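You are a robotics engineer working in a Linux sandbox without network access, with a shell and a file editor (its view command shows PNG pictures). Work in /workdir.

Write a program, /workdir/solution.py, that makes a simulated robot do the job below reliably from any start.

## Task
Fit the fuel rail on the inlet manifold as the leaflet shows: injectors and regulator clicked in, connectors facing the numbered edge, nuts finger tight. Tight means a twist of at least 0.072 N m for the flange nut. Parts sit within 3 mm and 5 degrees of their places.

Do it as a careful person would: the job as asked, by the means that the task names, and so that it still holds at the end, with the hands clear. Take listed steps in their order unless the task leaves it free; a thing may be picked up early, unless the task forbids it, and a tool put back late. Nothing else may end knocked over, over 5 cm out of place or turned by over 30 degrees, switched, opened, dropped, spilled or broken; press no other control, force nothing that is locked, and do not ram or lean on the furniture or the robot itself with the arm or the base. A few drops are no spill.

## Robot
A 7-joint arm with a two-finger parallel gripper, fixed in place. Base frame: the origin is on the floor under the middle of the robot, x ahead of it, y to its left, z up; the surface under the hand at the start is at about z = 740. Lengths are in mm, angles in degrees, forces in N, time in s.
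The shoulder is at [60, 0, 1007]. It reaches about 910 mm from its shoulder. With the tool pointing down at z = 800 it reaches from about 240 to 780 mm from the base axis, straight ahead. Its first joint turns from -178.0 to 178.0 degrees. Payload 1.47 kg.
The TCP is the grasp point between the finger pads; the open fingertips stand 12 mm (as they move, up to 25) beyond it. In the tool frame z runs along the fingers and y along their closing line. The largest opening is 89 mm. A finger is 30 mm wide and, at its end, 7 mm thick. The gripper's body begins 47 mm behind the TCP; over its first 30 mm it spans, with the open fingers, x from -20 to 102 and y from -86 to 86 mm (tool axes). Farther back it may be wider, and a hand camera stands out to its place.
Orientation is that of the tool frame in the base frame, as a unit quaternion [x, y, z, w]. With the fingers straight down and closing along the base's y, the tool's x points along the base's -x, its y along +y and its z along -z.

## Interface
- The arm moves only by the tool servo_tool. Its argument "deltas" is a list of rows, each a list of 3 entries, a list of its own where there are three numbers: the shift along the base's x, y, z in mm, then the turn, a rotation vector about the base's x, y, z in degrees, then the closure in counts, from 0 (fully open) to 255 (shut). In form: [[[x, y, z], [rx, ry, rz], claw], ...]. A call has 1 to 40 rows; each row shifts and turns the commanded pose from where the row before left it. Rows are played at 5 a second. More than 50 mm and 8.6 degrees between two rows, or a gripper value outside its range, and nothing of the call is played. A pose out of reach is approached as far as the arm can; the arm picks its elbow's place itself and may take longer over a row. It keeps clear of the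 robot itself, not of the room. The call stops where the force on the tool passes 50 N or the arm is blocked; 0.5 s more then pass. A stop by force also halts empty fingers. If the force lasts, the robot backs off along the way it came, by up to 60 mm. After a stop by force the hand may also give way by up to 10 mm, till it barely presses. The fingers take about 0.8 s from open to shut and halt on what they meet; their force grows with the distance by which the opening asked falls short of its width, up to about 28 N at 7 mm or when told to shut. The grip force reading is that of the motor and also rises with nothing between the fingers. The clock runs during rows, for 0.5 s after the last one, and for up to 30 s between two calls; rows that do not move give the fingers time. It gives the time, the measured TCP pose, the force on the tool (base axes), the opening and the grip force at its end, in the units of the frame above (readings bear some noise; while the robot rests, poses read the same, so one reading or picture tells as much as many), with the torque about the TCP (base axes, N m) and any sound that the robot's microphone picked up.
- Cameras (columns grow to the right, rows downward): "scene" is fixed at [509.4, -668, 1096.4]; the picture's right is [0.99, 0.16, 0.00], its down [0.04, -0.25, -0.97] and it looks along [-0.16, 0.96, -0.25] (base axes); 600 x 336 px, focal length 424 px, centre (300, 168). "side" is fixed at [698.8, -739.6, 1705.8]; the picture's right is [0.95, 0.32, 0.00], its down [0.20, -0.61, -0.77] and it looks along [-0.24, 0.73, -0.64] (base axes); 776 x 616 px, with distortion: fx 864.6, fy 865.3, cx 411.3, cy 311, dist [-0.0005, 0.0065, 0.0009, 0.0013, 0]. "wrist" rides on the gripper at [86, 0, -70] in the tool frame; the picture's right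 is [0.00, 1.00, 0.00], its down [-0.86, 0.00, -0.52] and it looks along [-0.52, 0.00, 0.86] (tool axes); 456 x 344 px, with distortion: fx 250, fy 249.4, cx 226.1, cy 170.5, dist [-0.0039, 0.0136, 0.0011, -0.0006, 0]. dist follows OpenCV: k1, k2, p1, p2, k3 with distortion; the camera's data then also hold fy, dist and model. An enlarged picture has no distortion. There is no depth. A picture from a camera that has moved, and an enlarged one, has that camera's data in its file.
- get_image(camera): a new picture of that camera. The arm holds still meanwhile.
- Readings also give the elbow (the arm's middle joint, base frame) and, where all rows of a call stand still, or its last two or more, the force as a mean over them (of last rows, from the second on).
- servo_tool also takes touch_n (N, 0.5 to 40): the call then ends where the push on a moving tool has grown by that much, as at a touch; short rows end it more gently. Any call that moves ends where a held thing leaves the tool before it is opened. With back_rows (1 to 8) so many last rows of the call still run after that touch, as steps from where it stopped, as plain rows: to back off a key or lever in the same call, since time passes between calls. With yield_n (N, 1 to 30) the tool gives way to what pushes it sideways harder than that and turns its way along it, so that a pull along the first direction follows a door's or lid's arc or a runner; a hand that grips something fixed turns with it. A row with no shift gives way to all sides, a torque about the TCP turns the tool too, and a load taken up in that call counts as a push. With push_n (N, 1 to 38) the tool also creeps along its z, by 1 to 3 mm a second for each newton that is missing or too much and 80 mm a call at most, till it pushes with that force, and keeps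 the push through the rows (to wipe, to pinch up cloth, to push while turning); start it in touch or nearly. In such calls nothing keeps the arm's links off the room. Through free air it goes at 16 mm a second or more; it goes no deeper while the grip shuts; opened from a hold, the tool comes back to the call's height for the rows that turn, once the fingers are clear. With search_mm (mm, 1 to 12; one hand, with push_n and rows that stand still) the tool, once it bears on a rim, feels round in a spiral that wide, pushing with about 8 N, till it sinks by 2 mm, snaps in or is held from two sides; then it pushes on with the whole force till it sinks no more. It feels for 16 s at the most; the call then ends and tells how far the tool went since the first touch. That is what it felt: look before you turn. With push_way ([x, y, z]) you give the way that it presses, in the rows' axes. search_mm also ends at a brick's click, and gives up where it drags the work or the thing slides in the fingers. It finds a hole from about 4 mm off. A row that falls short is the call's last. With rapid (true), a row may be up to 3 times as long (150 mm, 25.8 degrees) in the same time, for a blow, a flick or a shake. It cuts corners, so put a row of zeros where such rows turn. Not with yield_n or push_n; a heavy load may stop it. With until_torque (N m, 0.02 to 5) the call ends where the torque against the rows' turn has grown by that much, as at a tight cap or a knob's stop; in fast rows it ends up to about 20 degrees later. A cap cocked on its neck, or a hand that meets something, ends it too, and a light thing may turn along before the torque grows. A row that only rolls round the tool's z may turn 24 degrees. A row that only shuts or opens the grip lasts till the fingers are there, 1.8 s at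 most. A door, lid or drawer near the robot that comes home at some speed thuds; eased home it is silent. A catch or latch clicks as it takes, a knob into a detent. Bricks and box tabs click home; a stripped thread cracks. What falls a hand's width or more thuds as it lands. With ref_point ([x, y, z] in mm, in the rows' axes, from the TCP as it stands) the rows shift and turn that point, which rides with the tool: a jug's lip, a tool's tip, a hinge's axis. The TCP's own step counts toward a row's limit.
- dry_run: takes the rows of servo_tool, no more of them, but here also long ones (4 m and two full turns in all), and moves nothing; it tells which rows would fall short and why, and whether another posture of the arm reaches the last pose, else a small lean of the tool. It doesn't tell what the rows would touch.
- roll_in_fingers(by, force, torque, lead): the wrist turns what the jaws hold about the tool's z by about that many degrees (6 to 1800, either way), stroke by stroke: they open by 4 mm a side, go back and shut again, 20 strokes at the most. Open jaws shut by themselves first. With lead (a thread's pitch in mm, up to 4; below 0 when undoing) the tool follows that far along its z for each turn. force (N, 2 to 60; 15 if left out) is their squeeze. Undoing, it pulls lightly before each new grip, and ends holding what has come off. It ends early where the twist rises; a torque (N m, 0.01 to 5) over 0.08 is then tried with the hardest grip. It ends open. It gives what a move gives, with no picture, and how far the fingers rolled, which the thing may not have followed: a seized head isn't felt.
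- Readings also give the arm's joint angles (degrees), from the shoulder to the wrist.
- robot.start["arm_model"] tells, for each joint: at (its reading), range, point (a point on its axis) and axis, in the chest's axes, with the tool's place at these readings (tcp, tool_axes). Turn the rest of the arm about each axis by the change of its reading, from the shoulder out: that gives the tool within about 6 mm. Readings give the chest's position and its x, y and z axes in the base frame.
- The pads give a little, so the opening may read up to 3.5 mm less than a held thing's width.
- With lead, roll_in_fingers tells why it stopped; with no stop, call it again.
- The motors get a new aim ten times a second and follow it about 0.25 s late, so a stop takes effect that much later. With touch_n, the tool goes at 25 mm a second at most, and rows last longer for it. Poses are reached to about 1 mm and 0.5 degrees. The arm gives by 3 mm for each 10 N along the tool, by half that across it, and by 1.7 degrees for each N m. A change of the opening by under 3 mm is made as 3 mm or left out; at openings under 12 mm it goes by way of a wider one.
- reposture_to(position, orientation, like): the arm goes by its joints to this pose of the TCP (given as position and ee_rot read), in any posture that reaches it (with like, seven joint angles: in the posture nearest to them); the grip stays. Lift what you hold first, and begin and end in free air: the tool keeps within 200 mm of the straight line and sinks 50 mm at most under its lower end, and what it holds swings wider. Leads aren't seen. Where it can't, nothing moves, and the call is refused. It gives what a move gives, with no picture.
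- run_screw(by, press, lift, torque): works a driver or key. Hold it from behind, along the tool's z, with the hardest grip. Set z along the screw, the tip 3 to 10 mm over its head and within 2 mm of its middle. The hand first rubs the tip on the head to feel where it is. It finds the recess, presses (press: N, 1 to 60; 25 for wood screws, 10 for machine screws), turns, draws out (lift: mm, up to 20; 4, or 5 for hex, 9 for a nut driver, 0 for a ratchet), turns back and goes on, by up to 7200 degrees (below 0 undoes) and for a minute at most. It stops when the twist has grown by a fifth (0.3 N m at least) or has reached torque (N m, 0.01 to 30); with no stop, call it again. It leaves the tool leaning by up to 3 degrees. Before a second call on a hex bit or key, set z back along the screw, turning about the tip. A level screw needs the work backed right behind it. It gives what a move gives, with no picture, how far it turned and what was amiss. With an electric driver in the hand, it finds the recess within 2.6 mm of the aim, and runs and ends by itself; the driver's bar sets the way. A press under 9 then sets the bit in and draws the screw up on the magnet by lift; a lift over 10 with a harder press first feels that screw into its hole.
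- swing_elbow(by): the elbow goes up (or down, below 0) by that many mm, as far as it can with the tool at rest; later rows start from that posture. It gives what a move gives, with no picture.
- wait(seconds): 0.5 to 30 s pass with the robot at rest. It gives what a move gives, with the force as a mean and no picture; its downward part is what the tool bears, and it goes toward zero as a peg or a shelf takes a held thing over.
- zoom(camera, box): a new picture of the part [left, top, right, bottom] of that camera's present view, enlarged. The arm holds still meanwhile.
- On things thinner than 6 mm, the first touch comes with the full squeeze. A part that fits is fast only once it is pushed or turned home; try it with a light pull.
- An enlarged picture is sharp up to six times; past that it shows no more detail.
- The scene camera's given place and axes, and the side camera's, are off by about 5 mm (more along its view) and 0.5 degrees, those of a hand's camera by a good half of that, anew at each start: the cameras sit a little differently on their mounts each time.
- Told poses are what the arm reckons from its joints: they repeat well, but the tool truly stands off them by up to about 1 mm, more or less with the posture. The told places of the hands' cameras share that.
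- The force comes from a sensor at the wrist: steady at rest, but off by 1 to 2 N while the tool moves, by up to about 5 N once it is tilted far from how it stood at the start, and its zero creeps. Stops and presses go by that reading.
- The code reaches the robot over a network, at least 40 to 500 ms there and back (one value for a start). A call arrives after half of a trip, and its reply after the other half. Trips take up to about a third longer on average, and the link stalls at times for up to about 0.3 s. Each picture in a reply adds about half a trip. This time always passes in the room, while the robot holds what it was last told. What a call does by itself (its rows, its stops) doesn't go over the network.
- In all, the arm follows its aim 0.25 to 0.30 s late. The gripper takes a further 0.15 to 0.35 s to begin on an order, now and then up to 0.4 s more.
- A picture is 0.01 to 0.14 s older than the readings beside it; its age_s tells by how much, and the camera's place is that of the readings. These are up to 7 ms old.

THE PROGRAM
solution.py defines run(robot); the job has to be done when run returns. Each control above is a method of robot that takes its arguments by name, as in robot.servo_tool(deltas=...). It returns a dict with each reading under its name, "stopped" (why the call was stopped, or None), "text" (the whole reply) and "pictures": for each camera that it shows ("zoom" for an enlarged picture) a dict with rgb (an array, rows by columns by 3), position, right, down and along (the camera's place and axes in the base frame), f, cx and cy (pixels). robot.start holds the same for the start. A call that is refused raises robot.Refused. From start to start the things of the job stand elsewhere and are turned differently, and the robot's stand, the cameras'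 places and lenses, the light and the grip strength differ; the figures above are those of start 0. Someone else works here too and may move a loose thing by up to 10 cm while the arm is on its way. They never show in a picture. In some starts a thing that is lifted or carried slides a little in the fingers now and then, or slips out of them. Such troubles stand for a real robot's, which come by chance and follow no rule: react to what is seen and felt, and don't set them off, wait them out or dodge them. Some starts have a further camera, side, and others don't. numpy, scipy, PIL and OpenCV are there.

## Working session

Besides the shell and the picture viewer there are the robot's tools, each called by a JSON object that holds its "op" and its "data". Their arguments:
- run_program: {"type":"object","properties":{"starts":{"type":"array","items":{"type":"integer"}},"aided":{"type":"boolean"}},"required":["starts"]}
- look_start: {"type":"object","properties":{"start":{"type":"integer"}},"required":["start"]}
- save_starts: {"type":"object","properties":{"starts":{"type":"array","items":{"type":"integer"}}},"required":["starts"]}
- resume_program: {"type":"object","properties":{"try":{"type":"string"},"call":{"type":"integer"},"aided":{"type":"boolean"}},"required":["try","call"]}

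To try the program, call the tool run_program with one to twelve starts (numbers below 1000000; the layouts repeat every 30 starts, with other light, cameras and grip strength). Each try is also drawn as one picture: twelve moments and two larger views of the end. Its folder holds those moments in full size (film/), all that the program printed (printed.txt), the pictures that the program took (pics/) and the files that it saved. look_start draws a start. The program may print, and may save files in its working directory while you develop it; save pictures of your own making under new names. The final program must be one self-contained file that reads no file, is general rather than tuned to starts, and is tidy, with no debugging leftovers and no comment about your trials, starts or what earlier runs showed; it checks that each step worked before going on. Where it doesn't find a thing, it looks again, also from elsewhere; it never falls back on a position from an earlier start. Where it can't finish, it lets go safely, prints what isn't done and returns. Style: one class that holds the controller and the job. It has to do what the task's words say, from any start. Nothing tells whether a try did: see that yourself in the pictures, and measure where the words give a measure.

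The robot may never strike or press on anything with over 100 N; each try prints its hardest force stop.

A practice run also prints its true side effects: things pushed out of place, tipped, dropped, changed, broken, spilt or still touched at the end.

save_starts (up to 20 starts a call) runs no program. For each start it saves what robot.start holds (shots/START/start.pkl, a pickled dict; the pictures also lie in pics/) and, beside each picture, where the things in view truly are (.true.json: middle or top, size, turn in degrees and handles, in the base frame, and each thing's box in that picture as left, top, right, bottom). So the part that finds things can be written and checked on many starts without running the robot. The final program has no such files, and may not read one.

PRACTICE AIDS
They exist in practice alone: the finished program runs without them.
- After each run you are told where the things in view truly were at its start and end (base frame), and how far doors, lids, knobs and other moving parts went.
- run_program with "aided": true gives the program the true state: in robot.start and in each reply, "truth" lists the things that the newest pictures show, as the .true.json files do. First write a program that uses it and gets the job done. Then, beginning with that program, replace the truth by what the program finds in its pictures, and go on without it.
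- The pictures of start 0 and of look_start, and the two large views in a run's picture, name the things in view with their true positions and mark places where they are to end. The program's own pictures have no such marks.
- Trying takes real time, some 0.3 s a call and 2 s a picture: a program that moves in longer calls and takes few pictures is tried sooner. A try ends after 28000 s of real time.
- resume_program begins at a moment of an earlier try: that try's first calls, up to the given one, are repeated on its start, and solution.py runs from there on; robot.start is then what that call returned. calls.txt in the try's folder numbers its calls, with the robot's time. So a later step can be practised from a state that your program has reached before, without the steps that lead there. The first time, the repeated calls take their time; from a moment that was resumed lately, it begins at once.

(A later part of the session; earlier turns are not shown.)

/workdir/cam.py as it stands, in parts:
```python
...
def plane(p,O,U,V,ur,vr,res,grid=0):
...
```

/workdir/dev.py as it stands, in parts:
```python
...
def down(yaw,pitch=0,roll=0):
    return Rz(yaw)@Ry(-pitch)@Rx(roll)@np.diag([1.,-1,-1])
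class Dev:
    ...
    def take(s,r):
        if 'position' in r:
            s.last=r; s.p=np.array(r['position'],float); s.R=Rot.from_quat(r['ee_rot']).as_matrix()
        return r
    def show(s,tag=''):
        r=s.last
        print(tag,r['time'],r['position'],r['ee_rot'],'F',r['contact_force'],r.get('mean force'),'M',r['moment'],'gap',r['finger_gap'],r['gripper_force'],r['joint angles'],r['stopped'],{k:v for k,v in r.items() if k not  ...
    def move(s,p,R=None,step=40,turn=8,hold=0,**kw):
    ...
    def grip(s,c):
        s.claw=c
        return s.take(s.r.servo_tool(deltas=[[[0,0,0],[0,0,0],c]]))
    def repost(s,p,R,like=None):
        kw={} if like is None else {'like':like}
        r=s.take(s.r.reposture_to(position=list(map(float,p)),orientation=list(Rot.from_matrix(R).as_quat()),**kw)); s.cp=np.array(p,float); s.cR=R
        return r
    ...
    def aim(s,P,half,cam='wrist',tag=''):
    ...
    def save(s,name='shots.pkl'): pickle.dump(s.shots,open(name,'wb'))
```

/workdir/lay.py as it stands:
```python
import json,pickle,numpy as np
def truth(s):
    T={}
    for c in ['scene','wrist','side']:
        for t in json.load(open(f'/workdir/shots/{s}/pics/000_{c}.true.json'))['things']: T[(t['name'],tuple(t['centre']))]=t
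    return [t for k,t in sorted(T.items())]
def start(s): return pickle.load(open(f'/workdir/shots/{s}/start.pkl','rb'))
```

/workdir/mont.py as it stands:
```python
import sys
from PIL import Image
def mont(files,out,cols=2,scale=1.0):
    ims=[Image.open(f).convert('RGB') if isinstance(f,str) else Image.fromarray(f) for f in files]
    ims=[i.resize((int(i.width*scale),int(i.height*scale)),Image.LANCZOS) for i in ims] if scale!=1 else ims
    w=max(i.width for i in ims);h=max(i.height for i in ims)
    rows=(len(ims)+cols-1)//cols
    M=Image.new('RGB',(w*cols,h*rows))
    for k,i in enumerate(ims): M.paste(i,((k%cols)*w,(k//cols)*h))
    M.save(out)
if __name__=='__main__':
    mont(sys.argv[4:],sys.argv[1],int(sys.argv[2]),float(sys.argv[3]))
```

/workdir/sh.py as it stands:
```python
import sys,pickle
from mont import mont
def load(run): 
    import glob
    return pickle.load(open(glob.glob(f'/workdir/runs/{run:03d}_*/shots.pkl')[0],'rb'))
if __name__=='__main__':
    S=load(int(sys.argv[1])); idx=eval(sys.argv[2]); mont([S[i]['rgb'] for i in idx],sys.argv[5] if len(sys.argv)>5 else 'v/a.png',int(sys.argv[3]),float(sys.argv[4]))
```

View /workdir/v/a.png

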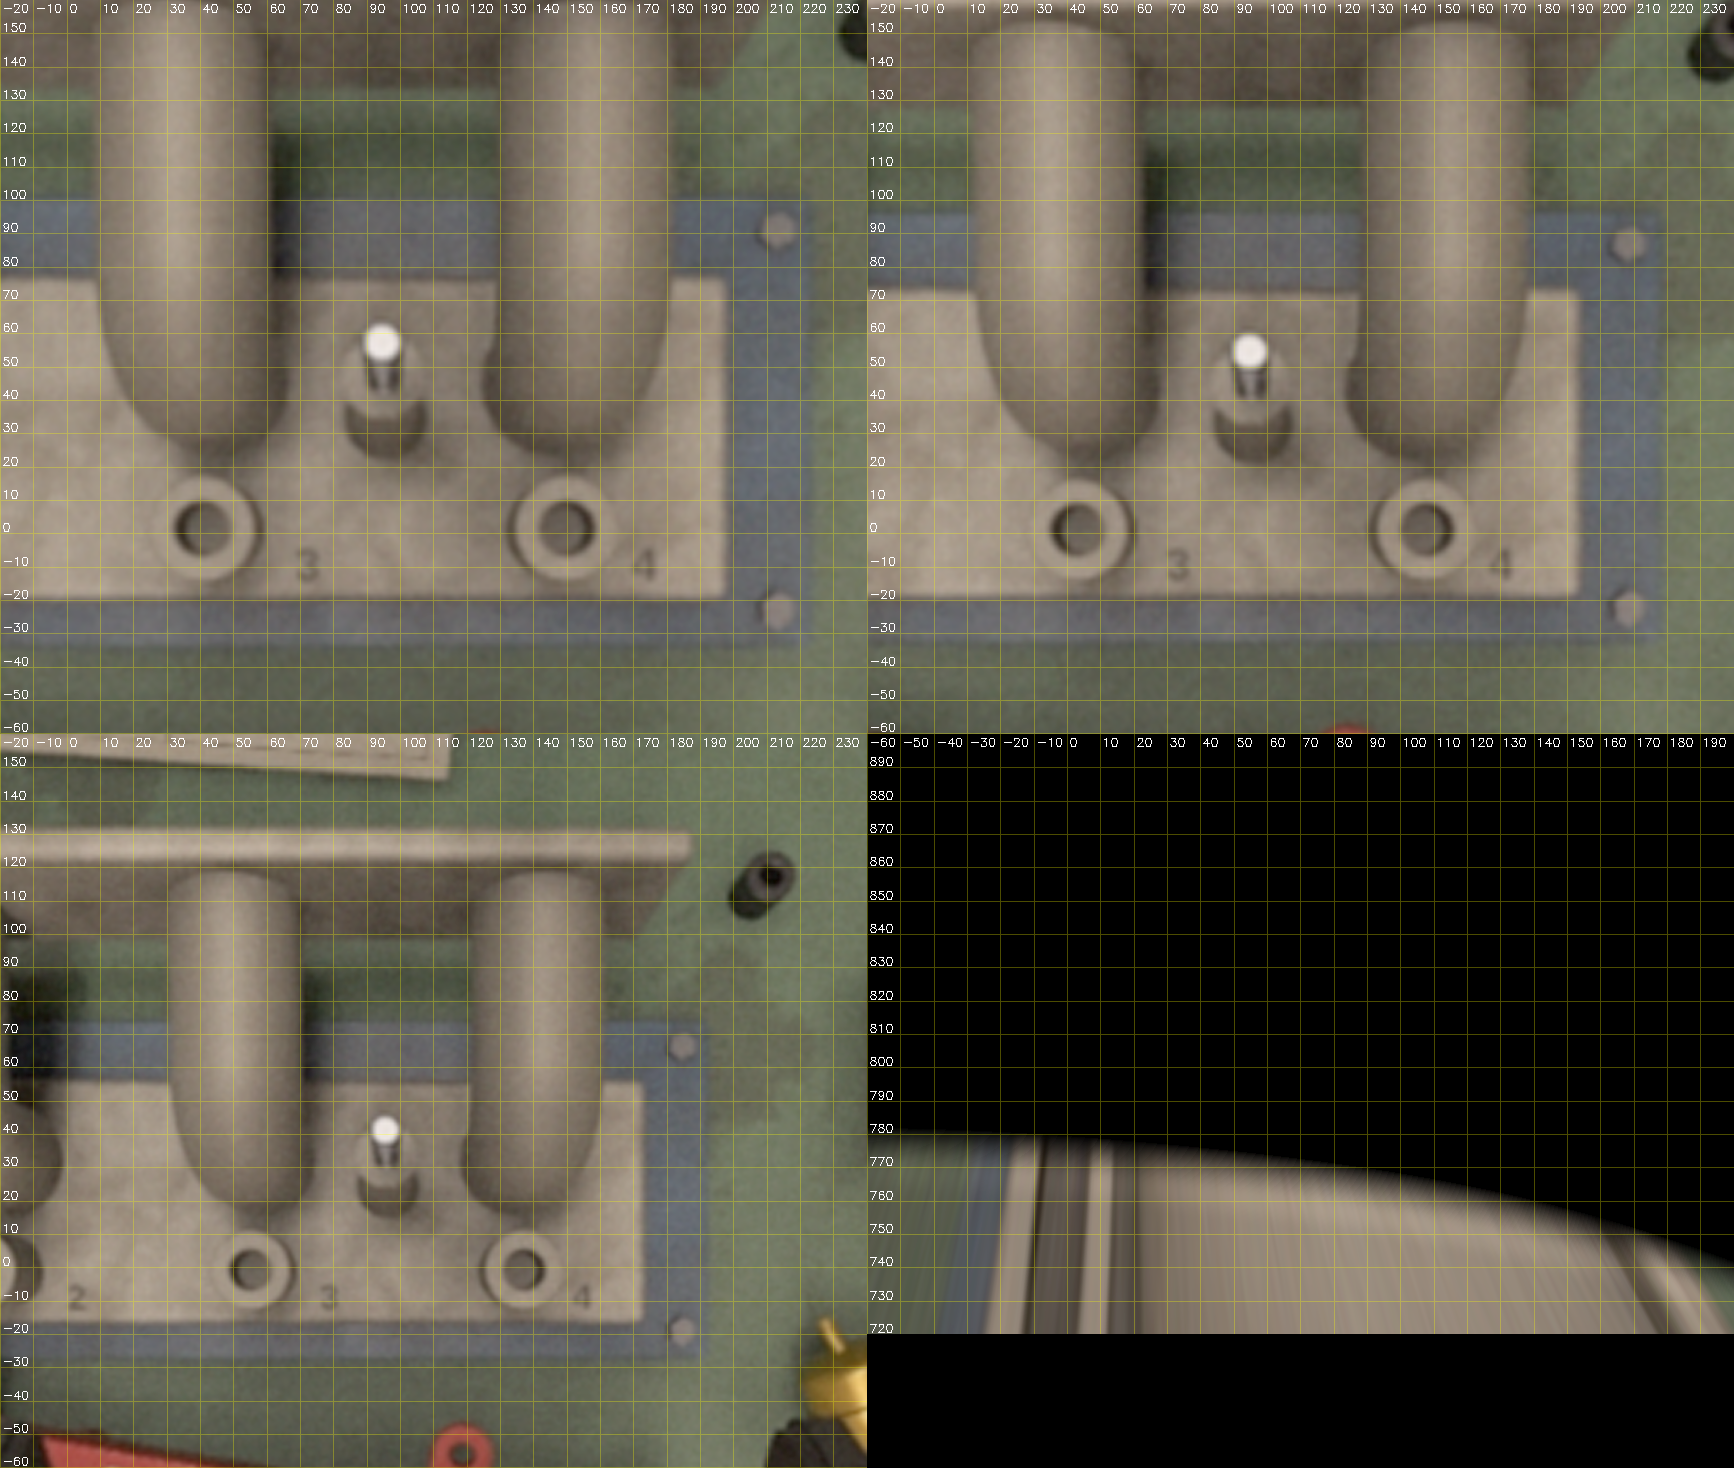

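```bash
cd /workdir
cat > kin.py <<'E'
import numpy as np
from scipy.spatial.transform import Rotation as Rot
from lay import start
from dev import down,Rz
st=start(0); m=st['arm_model']; C=np.array(st['chest position'])
AT=np.array(m['at']);PT=np.array(m['point'])+C;AX=np.array(m['axis']);AX/=np.linalg.norm(AX,axis=1)[:,None];TCP=np.array(m['tcp'])+C;TR=np.array(m['tool_axes']).T;RG=np.array(m['range'])
def fk(q):
    n=len(q);R=np.tile(np.eye(3),(n,1,1));t=np.zeros((n,3));P=[];A=[]
    for i in range(7):
        P.append(R@PT[i]+t);A.append(R@AX[i])
        S=Rot.from_rotvec(np.radians(q[:,i]-AT[i])[:,None]*AX[i]).as_matrix()
        t=t+np.einsum('nij,nj->ni',R,PT[i]-S@PT[i]);R=R@S
    return R@TCP+t,R@TR,np.stack(P,1),np.stack(A,1)
def ik(p,R,q=None,n=40,pull=.3):
    if q is None:
        az=np.degrees(np.arctan2(p[:,1],p[:,0]-60));yaw=np.degrees(np.arctan2(R[:,1,0]+R[:,0,1],R[:,0,0]-R[:,1,1]))
        q=np.tile([0,20,0,105,0,60,0.],(len(p),1));q[:,0]=az;q[:,6]=(az-yaw+180)%360-180
    q=q.copy()
    for it in range(n):
        t,T,P,A=fk(q);e=np.c_[(p-t)/300,Rot.from_matrix(R@T.transpose(0,2,1)).as_rotvec()]
        J=np.concatenate([np.cross(A,t[:,None]-P)/300,A],2).transpose(0,2,1)
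        Ji=J.transpose(0,2,1)@np.linalg.inv(J@J.transpose(0,2,1)+1e-3*np.eye(6))
        z=np.zeros_like(q);z[:,2]=-pull*np.radians(q[:,2])*(it<n-8)
        d=z+np.einsum('nij,nj->ni',Ji,e-np.einsum('nij,nj->ni',J,z))
        d/=np.maximum(1,abs(d).max(1,keepdims=True)/.35);q+=np.degrees(d)
    return q,np.linalg.norm(e,axis=1)*300,P
if __name__=='__main__':
  import time
  rs=np.array([200,250,300,350,400,450,500,550,600,650,700,750,800,850])
  print('r',rs)
  for z in (770,900):
    for name,R in [('vert',down(0)),('out20',down(0,20)),('out35',down(0,35)),('out45',down(0,45)),('out60',down(0,60)),('in20',down(0,-20)),('in45',down(0,-45)),('side45',down(90,45)),('outside45',down(45,45)),('inside45',down(135,45)),('side60',down(90,60))]:
        p=np.c_[rs+60,0*rs,0*rs+z].astype(float);t0=time.time();q,e,P=ik(p,np.tile(R,(len(rs),1,1)))
        print(z,name,' '.join(f'{a[5]:.0f}/{a[4]:.0f}/{a[3]:.0f}' if b<2 else '--' for a,b in zip(q,e)))
  print(time.time()-t0)
E
python3 kin.py
```

```text
r [200 250 300 350 400 450 500 550 600 650 700 750 800 850]
770 vert 27/-0/183 23/-0/173 22/-0/164 24/-0/154 27/-0/144 30/-0/133 35/-0/122 40/-0/109 45/-0/95 53/-0/79 64/0/55 -- -- --
770 out20 14/-0/202 -11/0/188 -12/0/178 -10/0/169 -7/0/159 -3/-0/149 1/-0/139 6/-0/128 11/-0/117 17/-0/104 24/-0/89 33/-0/70 49/-0/35 --
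770 out35 -93/0/193 -65/0/190 -52/0/183 -44/0/175 -37/0/166 -31/0/157 -26/0/147 -20/0/137 -15/0/126 -9/0/115 -2/-0/102 5/-0/87 15/-0/67 --
770 out45 -126/0/184 -101/0/184 -82/0/180 -69/0/174 -60/0/167 -52/0/158 -45/0/149 -38/0/140 -32/0/130 -26/0/119 -19/0/106 -12/0/92 -3/-0/75 10/-0/49
770 out60 -147/0/171 -131/0/172 -116/0/171 -102/0/167 -90/0/162 -80/0/155 -72/0/147 -64/0/139 -57/0/129 -50/0/119 -42/0/107 -35/0/94 -26/0/78 -14/0/54
770 in20 45/0/166 46/0/156 48/0/146 51/0/135 55/0/124 60/0/112 65/0/99 72/0/83 82/0/61 -- -- -- -- --
770 in45 68/0/144 72/0/134 77/0/123 82/0/110 88/0/96 95/0/80 106/0/57 -- -- -- -- -- -- --
770 side45 56/45/165 56/49/157 56/51/149 57/51/140 59/51/131 60/51/121 63/50/110 65/48/98 69/47/84 74/45/65 88/41/22 -- -- --
770 outside45 45/81/185 42/94/176 40/99/168 39/101/159 37/101/150 36/99/141 35/96/132 34/92/122 34/87/112 34/81/101 35/73/89 37/65/73 42/55/51 --
770 inside45 65/20/150 67/21/140 71/22/130 74/22/119 79/23/107 84/23/94 91/23/77 100/24/54 -- -- -- -- -- --
770 side60 68/43/156 69/48/149 70/51/141 71/53/133 73/55/124 75/55/114 76/56/103 79/56/91 82/56/76 87/56/55 -- -- -- --
900 vert 68/-0/171 59/-0/164 53/-0/156 51/-0/147 51/-0/138 52/-0/127 54/-0/116 57/-0/104 62/-0/90 69/-0/72 81/0/42 -- -- --
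900 out20 71/-0/186 47/-0/181 34/-0/173 27/-0/165 24/-0/156 23/-0/147 24/-0/137 26/-0/126 29/-0/114 33/-0/101 39/-0/86 47/-0/67 -- --
900 out35 136/-1/203 55/-0/195 18/-0/186 4/-0/177 -1/-0/168 -2/-0/158 -2/-0/148 0/-0/138 3/-0/127 7/-0/116 12/-0/103 18/-0/88 26/-0/69 45/-0/28
900 out45 -- -- 4/-0/194 -16/-0/183 -21/0/174 -22/0/164 -20/0/154 -18/0/144 -14/0/134 -10/0/122 -5/-0/110 1/-0/96 8/-0/79 18/-0/56
900 out60 -81/-1/211 -- -64/0/195 -62/0/186 -59/0/177 -55/0/167 -50/0/158 -46/0/148 -41/0/138 -36/0/127 -30/0/115 -24/0/102 -17/0/87 -8/0/68
900 in20 77/0/156 74/0/148 73/0/139 73/0/129 75/0/118 78/0/106 82/0/92 88/0/75 99/0/50 -- -- -- -- --
900 in45 92/0/140 93/0/130 96/0/118 99/0/106 104/0/92 111/0/75 121/0/49 -- -- -- -- -- -- --
900 side45 83/33/162 78/37/155 74/40/148 73/42/139 72/44/130 72/44/120 74/45/109 76/44/97 79/44/83 84/43/64 -- -- -- --
900 outside45 86/42/186 62/51/181 48/61/173 42/68/164 39/72/155 38/74/146 37/73/136 37/72/126 37/69/116 38/65/105 40/60/92 43/55/76 48/48/55 --
900 inside45 89/17/146 89/19/137 90/20/127 91/21/116 94/22/104 98/23/91 104/23/74 113/25/48 -- -- -- -- -- --
900 side60 90/36/157 87/42/151 85/46/143 84/49/135 84/51/126 84/52/116 85/53/105 86/54/93 89/55/78 92/55/59 -- -- -- --
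0.013411760330200195
```

```bash
cd /workdir; cat > solution.py <<'E'
import sys,os,time; sys.path.insert(0,'/workdir')
from dev import *
def run(robot):
    d=Dev(robot); t=time.time()
    c=robot.start['pictures']['scene']['position']
    P=np.array([470,-50,1060.])
    az=np.degrees(np.arctan2(*(P-c)[1::-1]))
    d.repost(P,down(az-90),like=[0,0,0,100,0,80,0])
    for g in (0,200):
        d.grip(g); d.aim(P+[0,0,30],75,'scene',f'xz{g}'); d.aim(P+[0,0,140],170,'scene',f'xz{g}')
    d.move(P,down(az),hold=2)
    for g in (0,120,200):
        d.grip(g); d.aim(P+[0,0,30],75,'scene',f'yz{g}')
    d.aim(P+[0,0,140],170,'scene',f'yz{g}')
    print(time.time()-t)
    d.move([560,-100,1000],down(0)); d.move([540,-130,790],down(0),hold=2)
    for g in (255,200,140,60):
        d.grip(g); d.show('g'); d.move(d.cp-[0,0,35],step=2,touch_n=3); d.show('touch'); 
        r=d.take(robot.wait(seconds=0.5)); d.show('wait')
        d.move([540,-130,790],down(0),hold=2); d.show('up'); print(d.err)
    print(time.time()-t)
    d.save()
E
```

```text
(no output)
```

{"op": "run_program", "data": {"starts": [0], "aided": true}}

```text
start 0: the program ran to its end; ended at 56 s after 33 calls; force stops 0; side effects: none; picture: runs/006_start0/film.png
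truly, at the start (base frame, mm): fuel rail middle [358.0, 240.0, 762.0], turned -44.0 degrees; rail spacer middle [602.0, -80.0, 750.0], turned 108.0 degrees; rail spacer middle [595.0, 184.0, 750.0], turned 80.0 degrees; fuel injector middle [135.0, 405.0, 750.0], turned 24.0 degrees; fuel injector middle [214.0, 390.0, 750.0], turned 38.0 degrees; fuel injector middle [249.0, 525.0, 751.0], turned 129.0 degrees; fuel injector middle [106.0, 658.0, 750.0], turned -137.0 degrees; pressure regulator middle [499.0, 1.0, 761.0], turned 43.0 degrees; flange nut middle [205.0, 299.0, 745.0], turned -171.0 degrees; flange nut middle [526.0, 84.0, 745.0], turned -58.0 degrees; injector block middle [148.0, 559.0, 751.0], turned -45.0 degrees; fuel rail leaflet middle [585.0, 484.0, 873.0], turned -42.0 degrees
truly, at the end (base frame, mm): fuel rail middle [358.0, 240.0, 762.0], turned -44.0 degrees; rail spacer middle [602.0, -80.0, 750.0], turned 108.0 degrees; rail spacer middle [595.0, 184.0, 750.0], turned 80.0 degrees; fuel injector middle [135.0, 405.0, 750.0], turned 24.0 degrees; fuel injector middle [214.0, 390.0, 750.0], turned 38.0 degrees; fuel injector middle [249.0, 525.0, 751.0], turned 129.0 degrees; fuel injector middle [106.0, 658.0, 750.0], turned -137.0 degrees; pressure regulator middle [499.0, 1.0, 761.0], turned 43.0 degrees; flange nut middle [205.0, 299.0, 745.0], turned -171.0 degrees; flange nut middle [526.0, 84.0, 745.0], turned -58.0 degrees; regulator block middle [693.0, 156.0, 751.0], turned -45.0 degrees
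] [-0.11, 0.27, 0.15] M [-0.03, -0.01, 0.0] gap 18.9 0.0 [-5.1, 24.3, -10.0, 122.2, 6.7, 34.0, -19.4] None {}
up 39.0 [539.8, -129.6, 790.4] [1.0, 0.002, 0.003, -0.003] F [-0.2, 0.2, 0.1] [-0.34, 0.28, 0.43] M [-0.02, -0.03, 0.0] gap 18.9 0.1 [-5.3, 20.7, -10.1, 122.4, 6.4, 37.1, -20.0] None {}
(array([-0.2,  0.4,  0.4]), array([ 0.3, -0.3,  0.2]))
g 40.7 [539.8, -129.7, 790.4] [1.0, 0.002, 0.003, -0.003] F [-0.1, 0.2, 0.1] [-0.19, 0.2, 0.16] M [-0.02, -0.02, 0.0] gap 40.0 0.0 [-5.3, 20.8, -10.1, 122.4, 6.4, 37.1, -20.0] None {}
touch 44.7 [540.1, -129.9, 763.9] [1.0, 0.002, 0.003, -0.003] F [-0.3, 0.1, 0.8] None M [0.03, 0.01, 0.01] gap 40.0 0.0 [-5.9, 24.3, -9.3, 122.5, 7.6, 33.6, -20.9] stopped in row 17: the force on the tool changed by as much as was asked; the commanded pose now lies on the row's line, as far along as the tool got {'stopped in row 17': "the force on the tool changed by as much as was asked; the commanded pose now lies on the row's line, as far along as the tool got"}
wait 46.0 [540.2, -129.9, 764.0] [1.0, 0.002, 0.003, -0.003] F [0.1, 0.2, 0.5] [0.08, 0.11, 0.48] M [0.01, 0.01, 0.0] gap 40.0 0.7 [-5.9, 24.3, -9.3, 122.5, 7.5, 33.5, -20.8] None {}
up 47.4 [540.0, -129.9, 790.4] [1.0, 0.002, -0.001, 0.003] F [0.0, 0.0, 0.1] [-0.4, 0.1, 0.43] M [0.0, -0.01, 0.0] gap 40.0 0.0 [-4.8, 20.9, -10.4, 122.1, 5.5, 37.4, -19.1] None {}
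(array([0. , 0.1, 0.4]), array([-0.3,  0.1,  0.2]))
g 49.0 [540.1, -129.9, 790.3] [1.0, 0.0, -0.001, 0.003] F [0.0, 0.1, 0.2] [0.02, 0.06, 0.14] M [-0.01, 0.0, 0.0] gap 68.0 0.0 [-4.8, 20.9, -10.4, 122.1, 5.6, 37.4, -19.0] None {}
touch 53.5 [539.9, -130.1, 759.5] [1.0, 0.0, -0.001, 0.002] F [-0.2, 0.1, 0.9] None M [0.0, 0.02, 0.01] gap 68.0 0.3 [-5.6, 25.0, -9.5, 122.3, 6.9, 33.2, -19.9] stopped in row 18: the force on the tool changed by as much as was asked; the commanded pose now lies on the row's line, as far along as the tool got {'stopped in row 18': "the force on the tool changed by as much as was asked; the commanded pose now lies on the row's line, as far along as the tool got"}
wait 54.7 [539.9, -130.1, 759.6] [1.0, 0.0, -0.001, 0.003] F [-0.1, 0.2, 0.5] [-0.15, 0.13, 0.62] M [-0.01, 0.02, 0.01] gap 68.0 0.6 [-5.5, 25.0, -9.5, 122.3, 6.8, 33.2, -19.9] None {}
up 56.1 [539.6, -129.7, 789.6] [1.0, 0.0, 0.0, -0.002] F [-0.1, 0.0, 0.2] [-0.4, 0.14, 0.6] M [0.0, -0.01, 0.0] gap 68.0 0.0 [-5.3, 21.0, -10.0, 122.1, 6.1, 37.4, -19.6] None {}
(array([-0.4,  0.3, -0.4]), array([0.2, 0. , 0. ]))
42.97184729576111
```

```bash
cd /workdir; cut -c1-150 runs/006_start0/printed.txt | head -9; cat > g4.py <<'E'
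from sh import *; from cam import *
S=load(6); ims=[]
for k,U_,w,v,res in ((2,0,(-110,110),(-40,110),.25),(3,0,(-150,150),(-40,330),.5),(4,1,(-110,110),(-40,110),.25),(5,1,(-110,110),(-40,110),.25),(6,1,(-110,110),(-40,110),.25),(7,1,(-150,150),(-40,330),.5)):
    p=S[k]; ims.append(plane(p,p['tcp'],p['R'][:,U_],-p['R'][:,2],w,v,res,10 if res<.4 else 20))
ims=[np.clip(255*(i/255.)**.7,0,255).astype(np.uint8) for i in ims]
mont([ims[i] for i in (0,2,3,4)],'v/a.png',2);mont([ims[i] for i in (1,5)],'v/b.png',2)
E
python3 g4.py
```

```text
12.224484205245972
g 24.6 [540.1, -130.4, 789.9] [1.0, 0.002, -0.001, -0.002] F [0.2, -0.2, 0.3] [0.19, -0.12, 0.22] M [0.03, 0.03, 0.0] gap 0.0 21.6 [-5.0, 21.1, -10.4,
touch 28.6 [540.2, -130.6, 764.2] [1.0, 0.002, -0.001, -0.002] F [-0.2, 0.2, 0.5] None M [-0.01, 0.0, 0.0] gap 0.0 21.8 [-5.6, 24.5, -9.7, 122.1, 7.3,
wait 29.8 [540.3, -130.7, 764.2] [1.0, 0.002, -0.001, -0.001] F [0.0, 0.1, 0.2] [-0.05, 0.18, 0.34] M [-0.02, 0.0, 0.0] gap 0.0 21.5 [-5.6, 24.5, -9.7
up 31.2 [539.7, -130.0, 790.6] [1.0, -0.003, -0.001, 0.003] F [-0.2, 0.1, 0.1] [-0.25, 0.04, 0.49] M [0.0, -0.02, 0.0] gap 0.0 21.8 [-4.6, 20.9, -10.7
(array([-0.3,  0. ,  0.6]), array([-0.3,  0.1, -0.3]))
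g 32.6 [539.7, -130.0, 790.5] [1.0, -0.003, -0.001, 0.003] F [-0.1, 0.0, 0.2] [-0.16, -0.03, 0.15] M [0.02, -0.01, 0.0] gap 18.9 0.0 [-4.6, 21.0, -10.
touch 36.4 [540.2, -130.0, 765.0] [1.0, -0.003, -0.001, 0.003] F [-0.2, 0.3, 0.1] None M [-0.02, -0.01, 0.0] gap 18.9 0.1 [-5.1, 24.3, -9.9, 122.2, 6.
wait 37.6 [540.2, -130.1, 765.0] [1.0, -0.003, -0.001, 0.003] F [-0.1, 0.3, 0.1] [-0.11, 0.27, 0.15] M [-0.03, -0.01, 0.0] gap 18.9 0.0 [-5.1, 24.3, -
```

View /workdir/v/a.png

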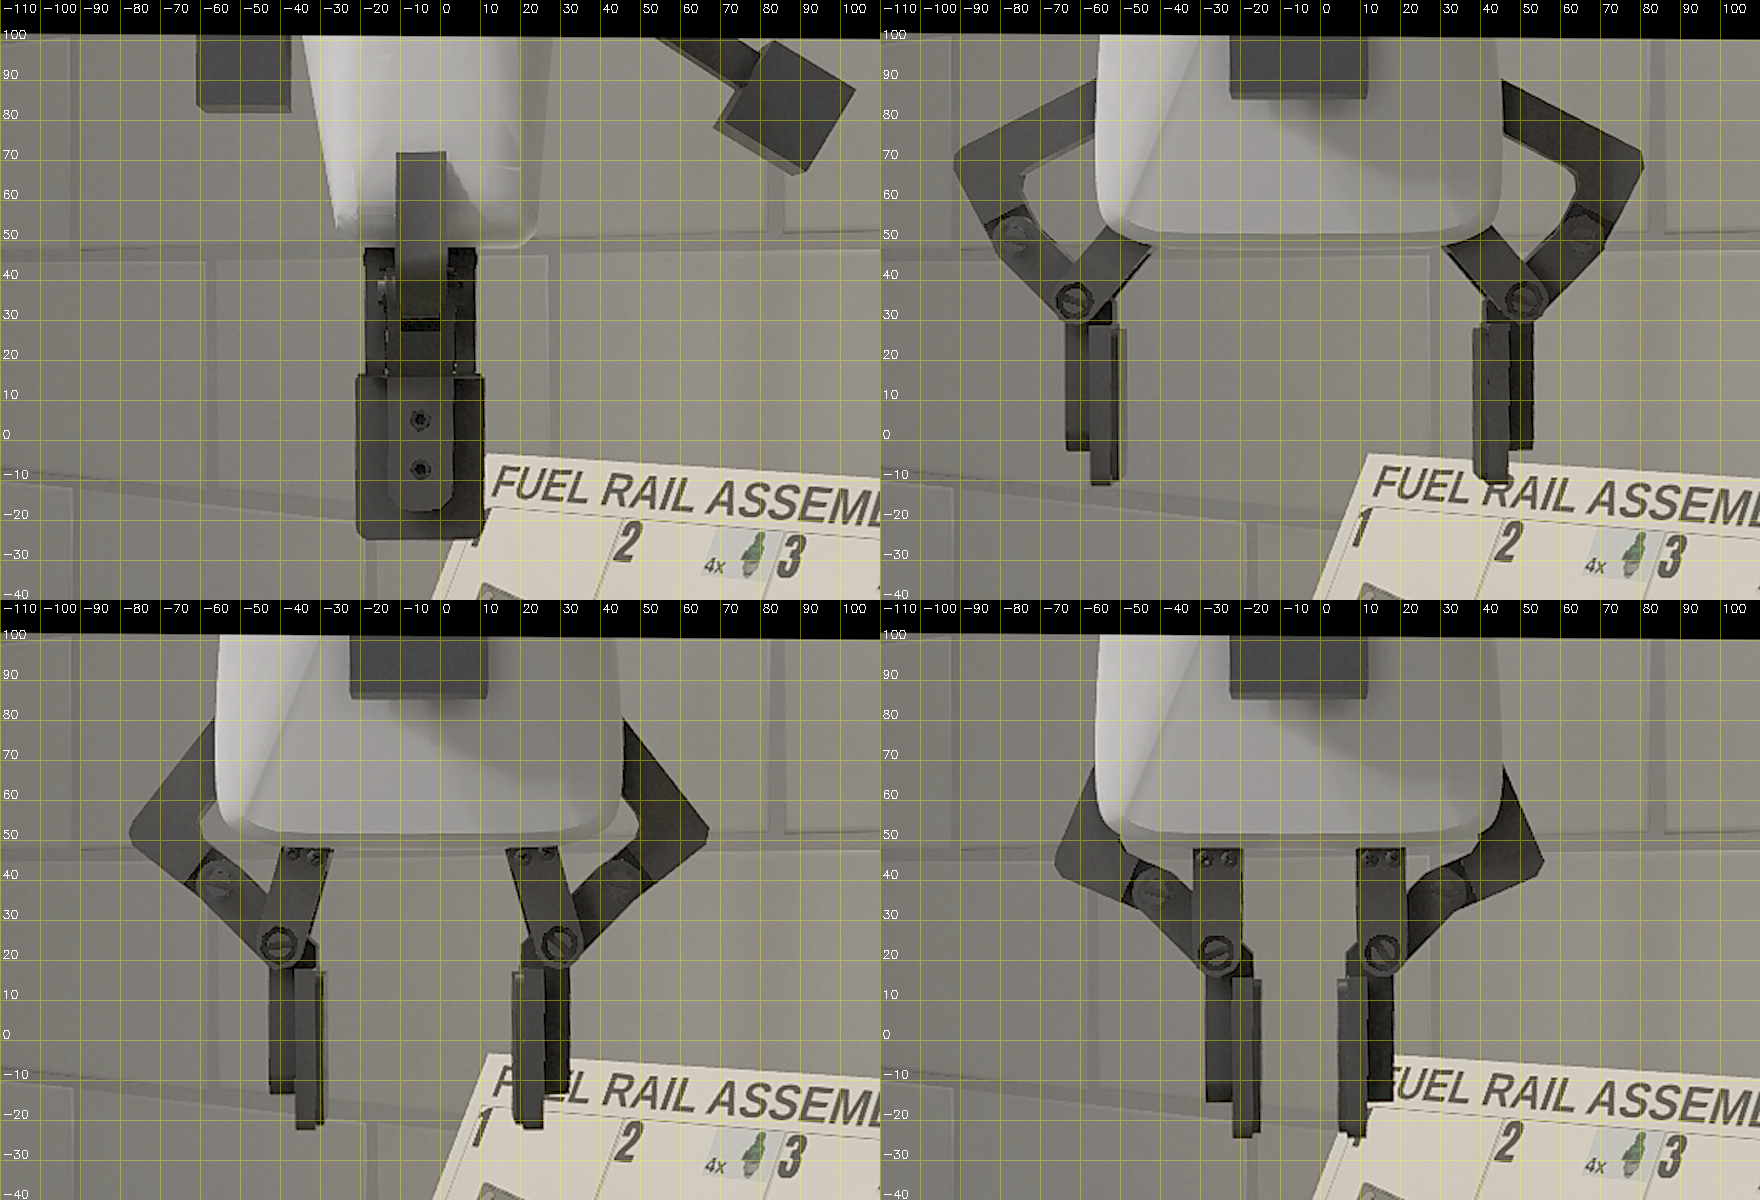

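View /workdir/v/b.png

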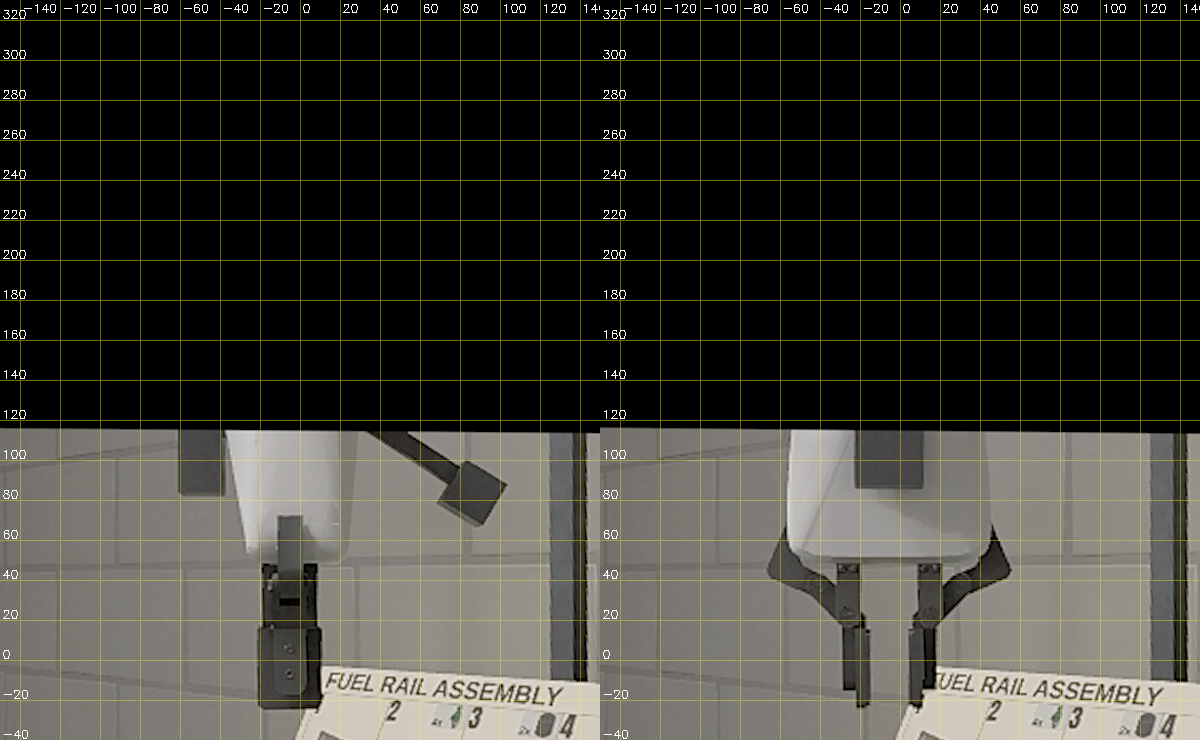

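```bash
cd /workdir
cat > solution.py <<'E'
import sys,os,time; sys.path.insert(0,'/workdir')
from dev import *
U=lambda a:np.array([np.cos(np.radians(a)),np.sin(np.radians(a)),0]);Z=np.array([0,0,1.])
def G(g): return int(round(255*(1-g/88.8)))
def ext(g): return 12+55*np.cos(np.arcsin((g/2-8.9)/55))-42.04
def run(robot):
    d=Dev(robot); t=time.time()
    d.repost([400,200,1050],down(0),like=[30,0,0,100,0,80,30])
    a=U(-1);c=U(89);tip=np.array([329,197.1,750.5]);ph=np.radians(40)
    z=-np.cos(ph)*a-np.sin(ph)*Z;x=-np.sin(ph)*a+np.cos(ph)*Z;R=np.c_[x,np.cross(z,x),z]
    p=tip+39*a+8.4*c-8.5*Z+15*x-ext(38)*z
    d.move([400,200,900],down(100));d.grip(G(52))
    d.move(p+[0,0,60],R,hold=1);d.show('pre');d.aim(tip+30*a,50)
    d.move(p,R,step=8,hold=2);d.show('at');d.aim(tip+30*a,50);d.aim(tip+30*a,70,'side')
    d.grip(255);d.show('grip')
    d.move(p+[0,0,70],R,step=15,hold=1);d.show('lift');d.aim(tip+30*a+[0,0,70],50);d.aim(tip+30*a+[0,0,70],70,'side')
    F=np.c_[a,c,Z];u=U(119);F2=np.c_[Z,np.cross(u,Z),u];T=F2@F.T
    H=np.array([533,261,762.]);R2=T@R;p2=H+T@(p-tip)
    d.move([450,230,900],down(-170));d.show('mid')
    d.move([470,240,900],down(170));d.show('mid')
    d.repost(p2+[0,0,100],R2,like=[30,20,0,110,50,60,0]);d.show('rep')
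    d.move(p2+[0,0,5],R2,step=15,hold=2);d.show('above');d.aim(H+[0,0,20],50);d.aim(H+[0,0,20],60,'side')
    d.move(p2-[0,0,14],R2,step=2,touch_n=3);d.show('down');print('depth',p2[2]-d.p[2]);d.aim(H+[0,0,20],50);d.aim(H+[0,0,20],60,'side')
    d.grip(G(52));d.show('open');d.aim(H+[0,0,20],50)
    d.move(d.cp-60*R2[:,2],step=15);d.move(d.cp+[0,0,60]);d.show('away')
    cc=F2[:,1];yc=np.degrees(np.arctan2(cc[1],cc[0]));print('connector',yc)
    yaw=(yc+180+180)%360-180
    d.move(H+[0,0,140],down(-60));d.move(H+[0,0,140]-60*U(yaw),down(yaw),hold=2);d.show('look');d.aim(H+[0,0,50],35)
    d.aim(H+[0,0,20],60,'side')
    d.save()
E
```

```text
(no output)
```

{"op": "run_program", "data": {"starts": [7], "aided": true}}

```text
start 7: the program ran to its end; ended at 55 s after 29 calls; force stops 0; side effects: none; picture: runs/007_start7/film.png
truly, at the start (base frame, mm): fuel rail middle [457.0, -62.0, 762.0], turned -100.0 degrees; rail spacer middle [672.0, -292.0, 750.0], turned 34.0 degrees; rail spacer middle [668.0, -240.0, 750.0], turned -82.0 degrees; fuel injector middle [622.0, 238.0, 750.0], turned 57.0 degrees; fuel injector middle [363.0, 204.0, 750.0], turned 89.0 degrees; fuel injector middle [386.0, 352.0, 750.0], turned -111.0 degrees; fuel injector middle [635.0, 185.0, 750.0], turned 16.0 degrees; pressure regulator middle [476.0, -325.0, 761.0], turned 28.0 degrees; flange nut middle [435.0, -331.0, 745.0], turned -166.0 degrees; flange nut middle [551.0, -453.0, 745.0], turned -37.0 degrees; fuel rail leaflet middle [827.0, 34.0, 873.0], turned -94.0 degrees; injector block middle [500.0, 290.0, 751.0], turned -90.0 degrees
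truly, at the end (base frame, mm): fuel rail middle [457.0, -62.0, 762.0], turned -100.0 degrees; rail spacer middle [672.0, -292.0, 750.0], turned 34.0 degrees; rail spacer middle [668.0, -240.0, 750.0], turned -82.0 degrees; fuel injector middle [622.0, 238.0, 750.0], turned 57.0 degrees; fuel injector middle [541.0, 264.0, 783.0], turned 114.0 degrees; fuel injector middle [386.0, 352.0, 750.0], turned -111.0 degrees; fuel injector middle [635.0, 185.0, 750.0], turned 16.0 degrees; pressure regulator middle [476.0, -325.0, 761.0], turned 28.0 degrees; flange nut middle [435.0, -331.0, 745.0], turned -166.0 degrees; flange nut middle [551.0, -453.0, 745.0], turned -37.0 degrees; injector block middle [500.0, 290.0, 751.0], turned -90.0 degrees; fuel rail leaflet middle [827.0, 34.0, 873.0], turned -94.0 degrees
 830.2] [0.009, 0.906, 0.004, -0.423] F [1.2, -0.6, 2.4] None M [0.07, -0.17, -0.07] gap 52.1 0.0 [28.0, 31.3, -7.5, 103.6, 19.8, 93.8, -166.6] None {}
at 17.0 [376.9, 205.0, 769.8] [0.009, 0.906, 0.004, -0.423] F [1.2, -0.5, 2.6] [1.34, -0.5, 2.48] M [0.05, -0.18, -0.07] gap 52.1 0.0 [29.0, 38.2, -8.1, 103.7, 21.3, 87.4, -169.2] None {}
grip 20.6 [377.0, 205.0, 770.0] [0.009, 0.906, 0.004, -0.423] F [1.3, -0.4, 2.5] [1.29, -0.52, 2.66] M [0.05, -0.17, -0.07] gap 37.7 27.5 [29.0, 38.2, -8.1, 103.7, 21.3, 87.5, -169.2] None {}
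lift 22.7 [377.2, 204.5, 839.9] [0.009, 0.906, 0.004, -0.423] F [1.2, -0.4, 1.9] None M [0.04, -0.17, -0.05] gap 37.7 27.9 [28.1, 30.2, -7.6, 103.4, 19.7, 94.9, -166.2] None {}
mid 26.4 [449.8, 229.9, 901.0] [-0.085, 0.996, 0.0, 0.001] F [0.6, -0.2, -0.4] None M [0.02, 0.09, -0.02] gap 37.7 28.0 [36.3, 1.3, -5.8, 127.0, 0.1, 51.6, -159.4] None {}
mid 27.9 [469.9, 240.2, 900.1] [0.09, 0.996, -0.001, 0.0] F [0.1, 0.1, -0.3] None M [-0.02, 0.01, 0.0] gap 37.7 27.2 [36.3, 5.5, -6.0, 122.0, 0.6, 52.6, -139.9] None {}
rep 30.7 [532.0, 281.2, 909.9] [0.476, 0.81, -0.172, 0.296] F [0.6, 1.2, -1.2] None M [-0.2, 0.03, -0.12] gap 37.7 27.5 [70.8, 29.1, -30.9, 98.1, -26.4, 68.3, -64.6] None {}
above 33.5 [531.2, 281.0, 814.7] [0.476, 0.81, -0.172, 0.296] F [0.5, 1.0, -1.1] [0.75, 1.14, -1.04] M [-0.15, 0.04, -0.09] gap 37.7 27.4 [67.9, 37.7, -28.0, 101.2, -26.0, 58.2, -59.1] None {}
down 37.9 [531.5, 281.5, 797.7] [0.476, 0.81, -0.173, 0.295] F [0.7, 1.0, -0.1] None M [-0.19, 0.06, -0.1] gap 37.7 27.8 [68.7, 40.1, -29.1, 101.1, -24.6, 56.2, -59.0] stopped in row 10: the force on the tool changed by as much as was asked; the commanded pose now lies on the row's line, as far along as the tool got {'stopped in row 10': "the force on the tool changed by as much as was asked; the commanded pose now lies on the row's line, as far along as the tool got"}
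depth 12.06216113371761
open 40.7 [531.5, 281.5, 797.7] [0.476, 0.81, -0.173, 0.295] F [0.7, 1.1, -0.6] [0.67, 1.07, -0.52] M [-0.18, 0.05, -0.11] gap 52.1 0.0 [68.7, 40.1, -29.1, 101.1, -24.6, 56.2, -59.0] None {}
away 44.4 [511.9, 314.2, 903.7] [0.475, 0.811, -0.172, 0.295] F [0.5, 0.7, -1.0] None M [-0.17, 0.02, -0.09] gap 52.1 0.0 [71.8, 31.3, -28.2, 94.9, -25.3, 71.3, -62.3] None {}
connector 28.999999999999996
look 53.7 [586.6, 288.5, 901.0] [-0.25, 0.968, -0.001, -0.001] F [0.1, 0.0, 0.0] [-0.05, 0.06, -0.06] M [0.0, 0.02, -0.01] gap 52.1 0.0 [74.3, 48.8, -66.5, 86.4, 45.3, 75.1, 154.0] None {}
```

```bash
cd /workdir; python3 sh.py 7 "[0,1,3,5,7,9,10]" 4 1;  python3 sh.py 7 "[2,4,6,8,11]" 3 0.7 v/b.png
```

```text
(no output)
```

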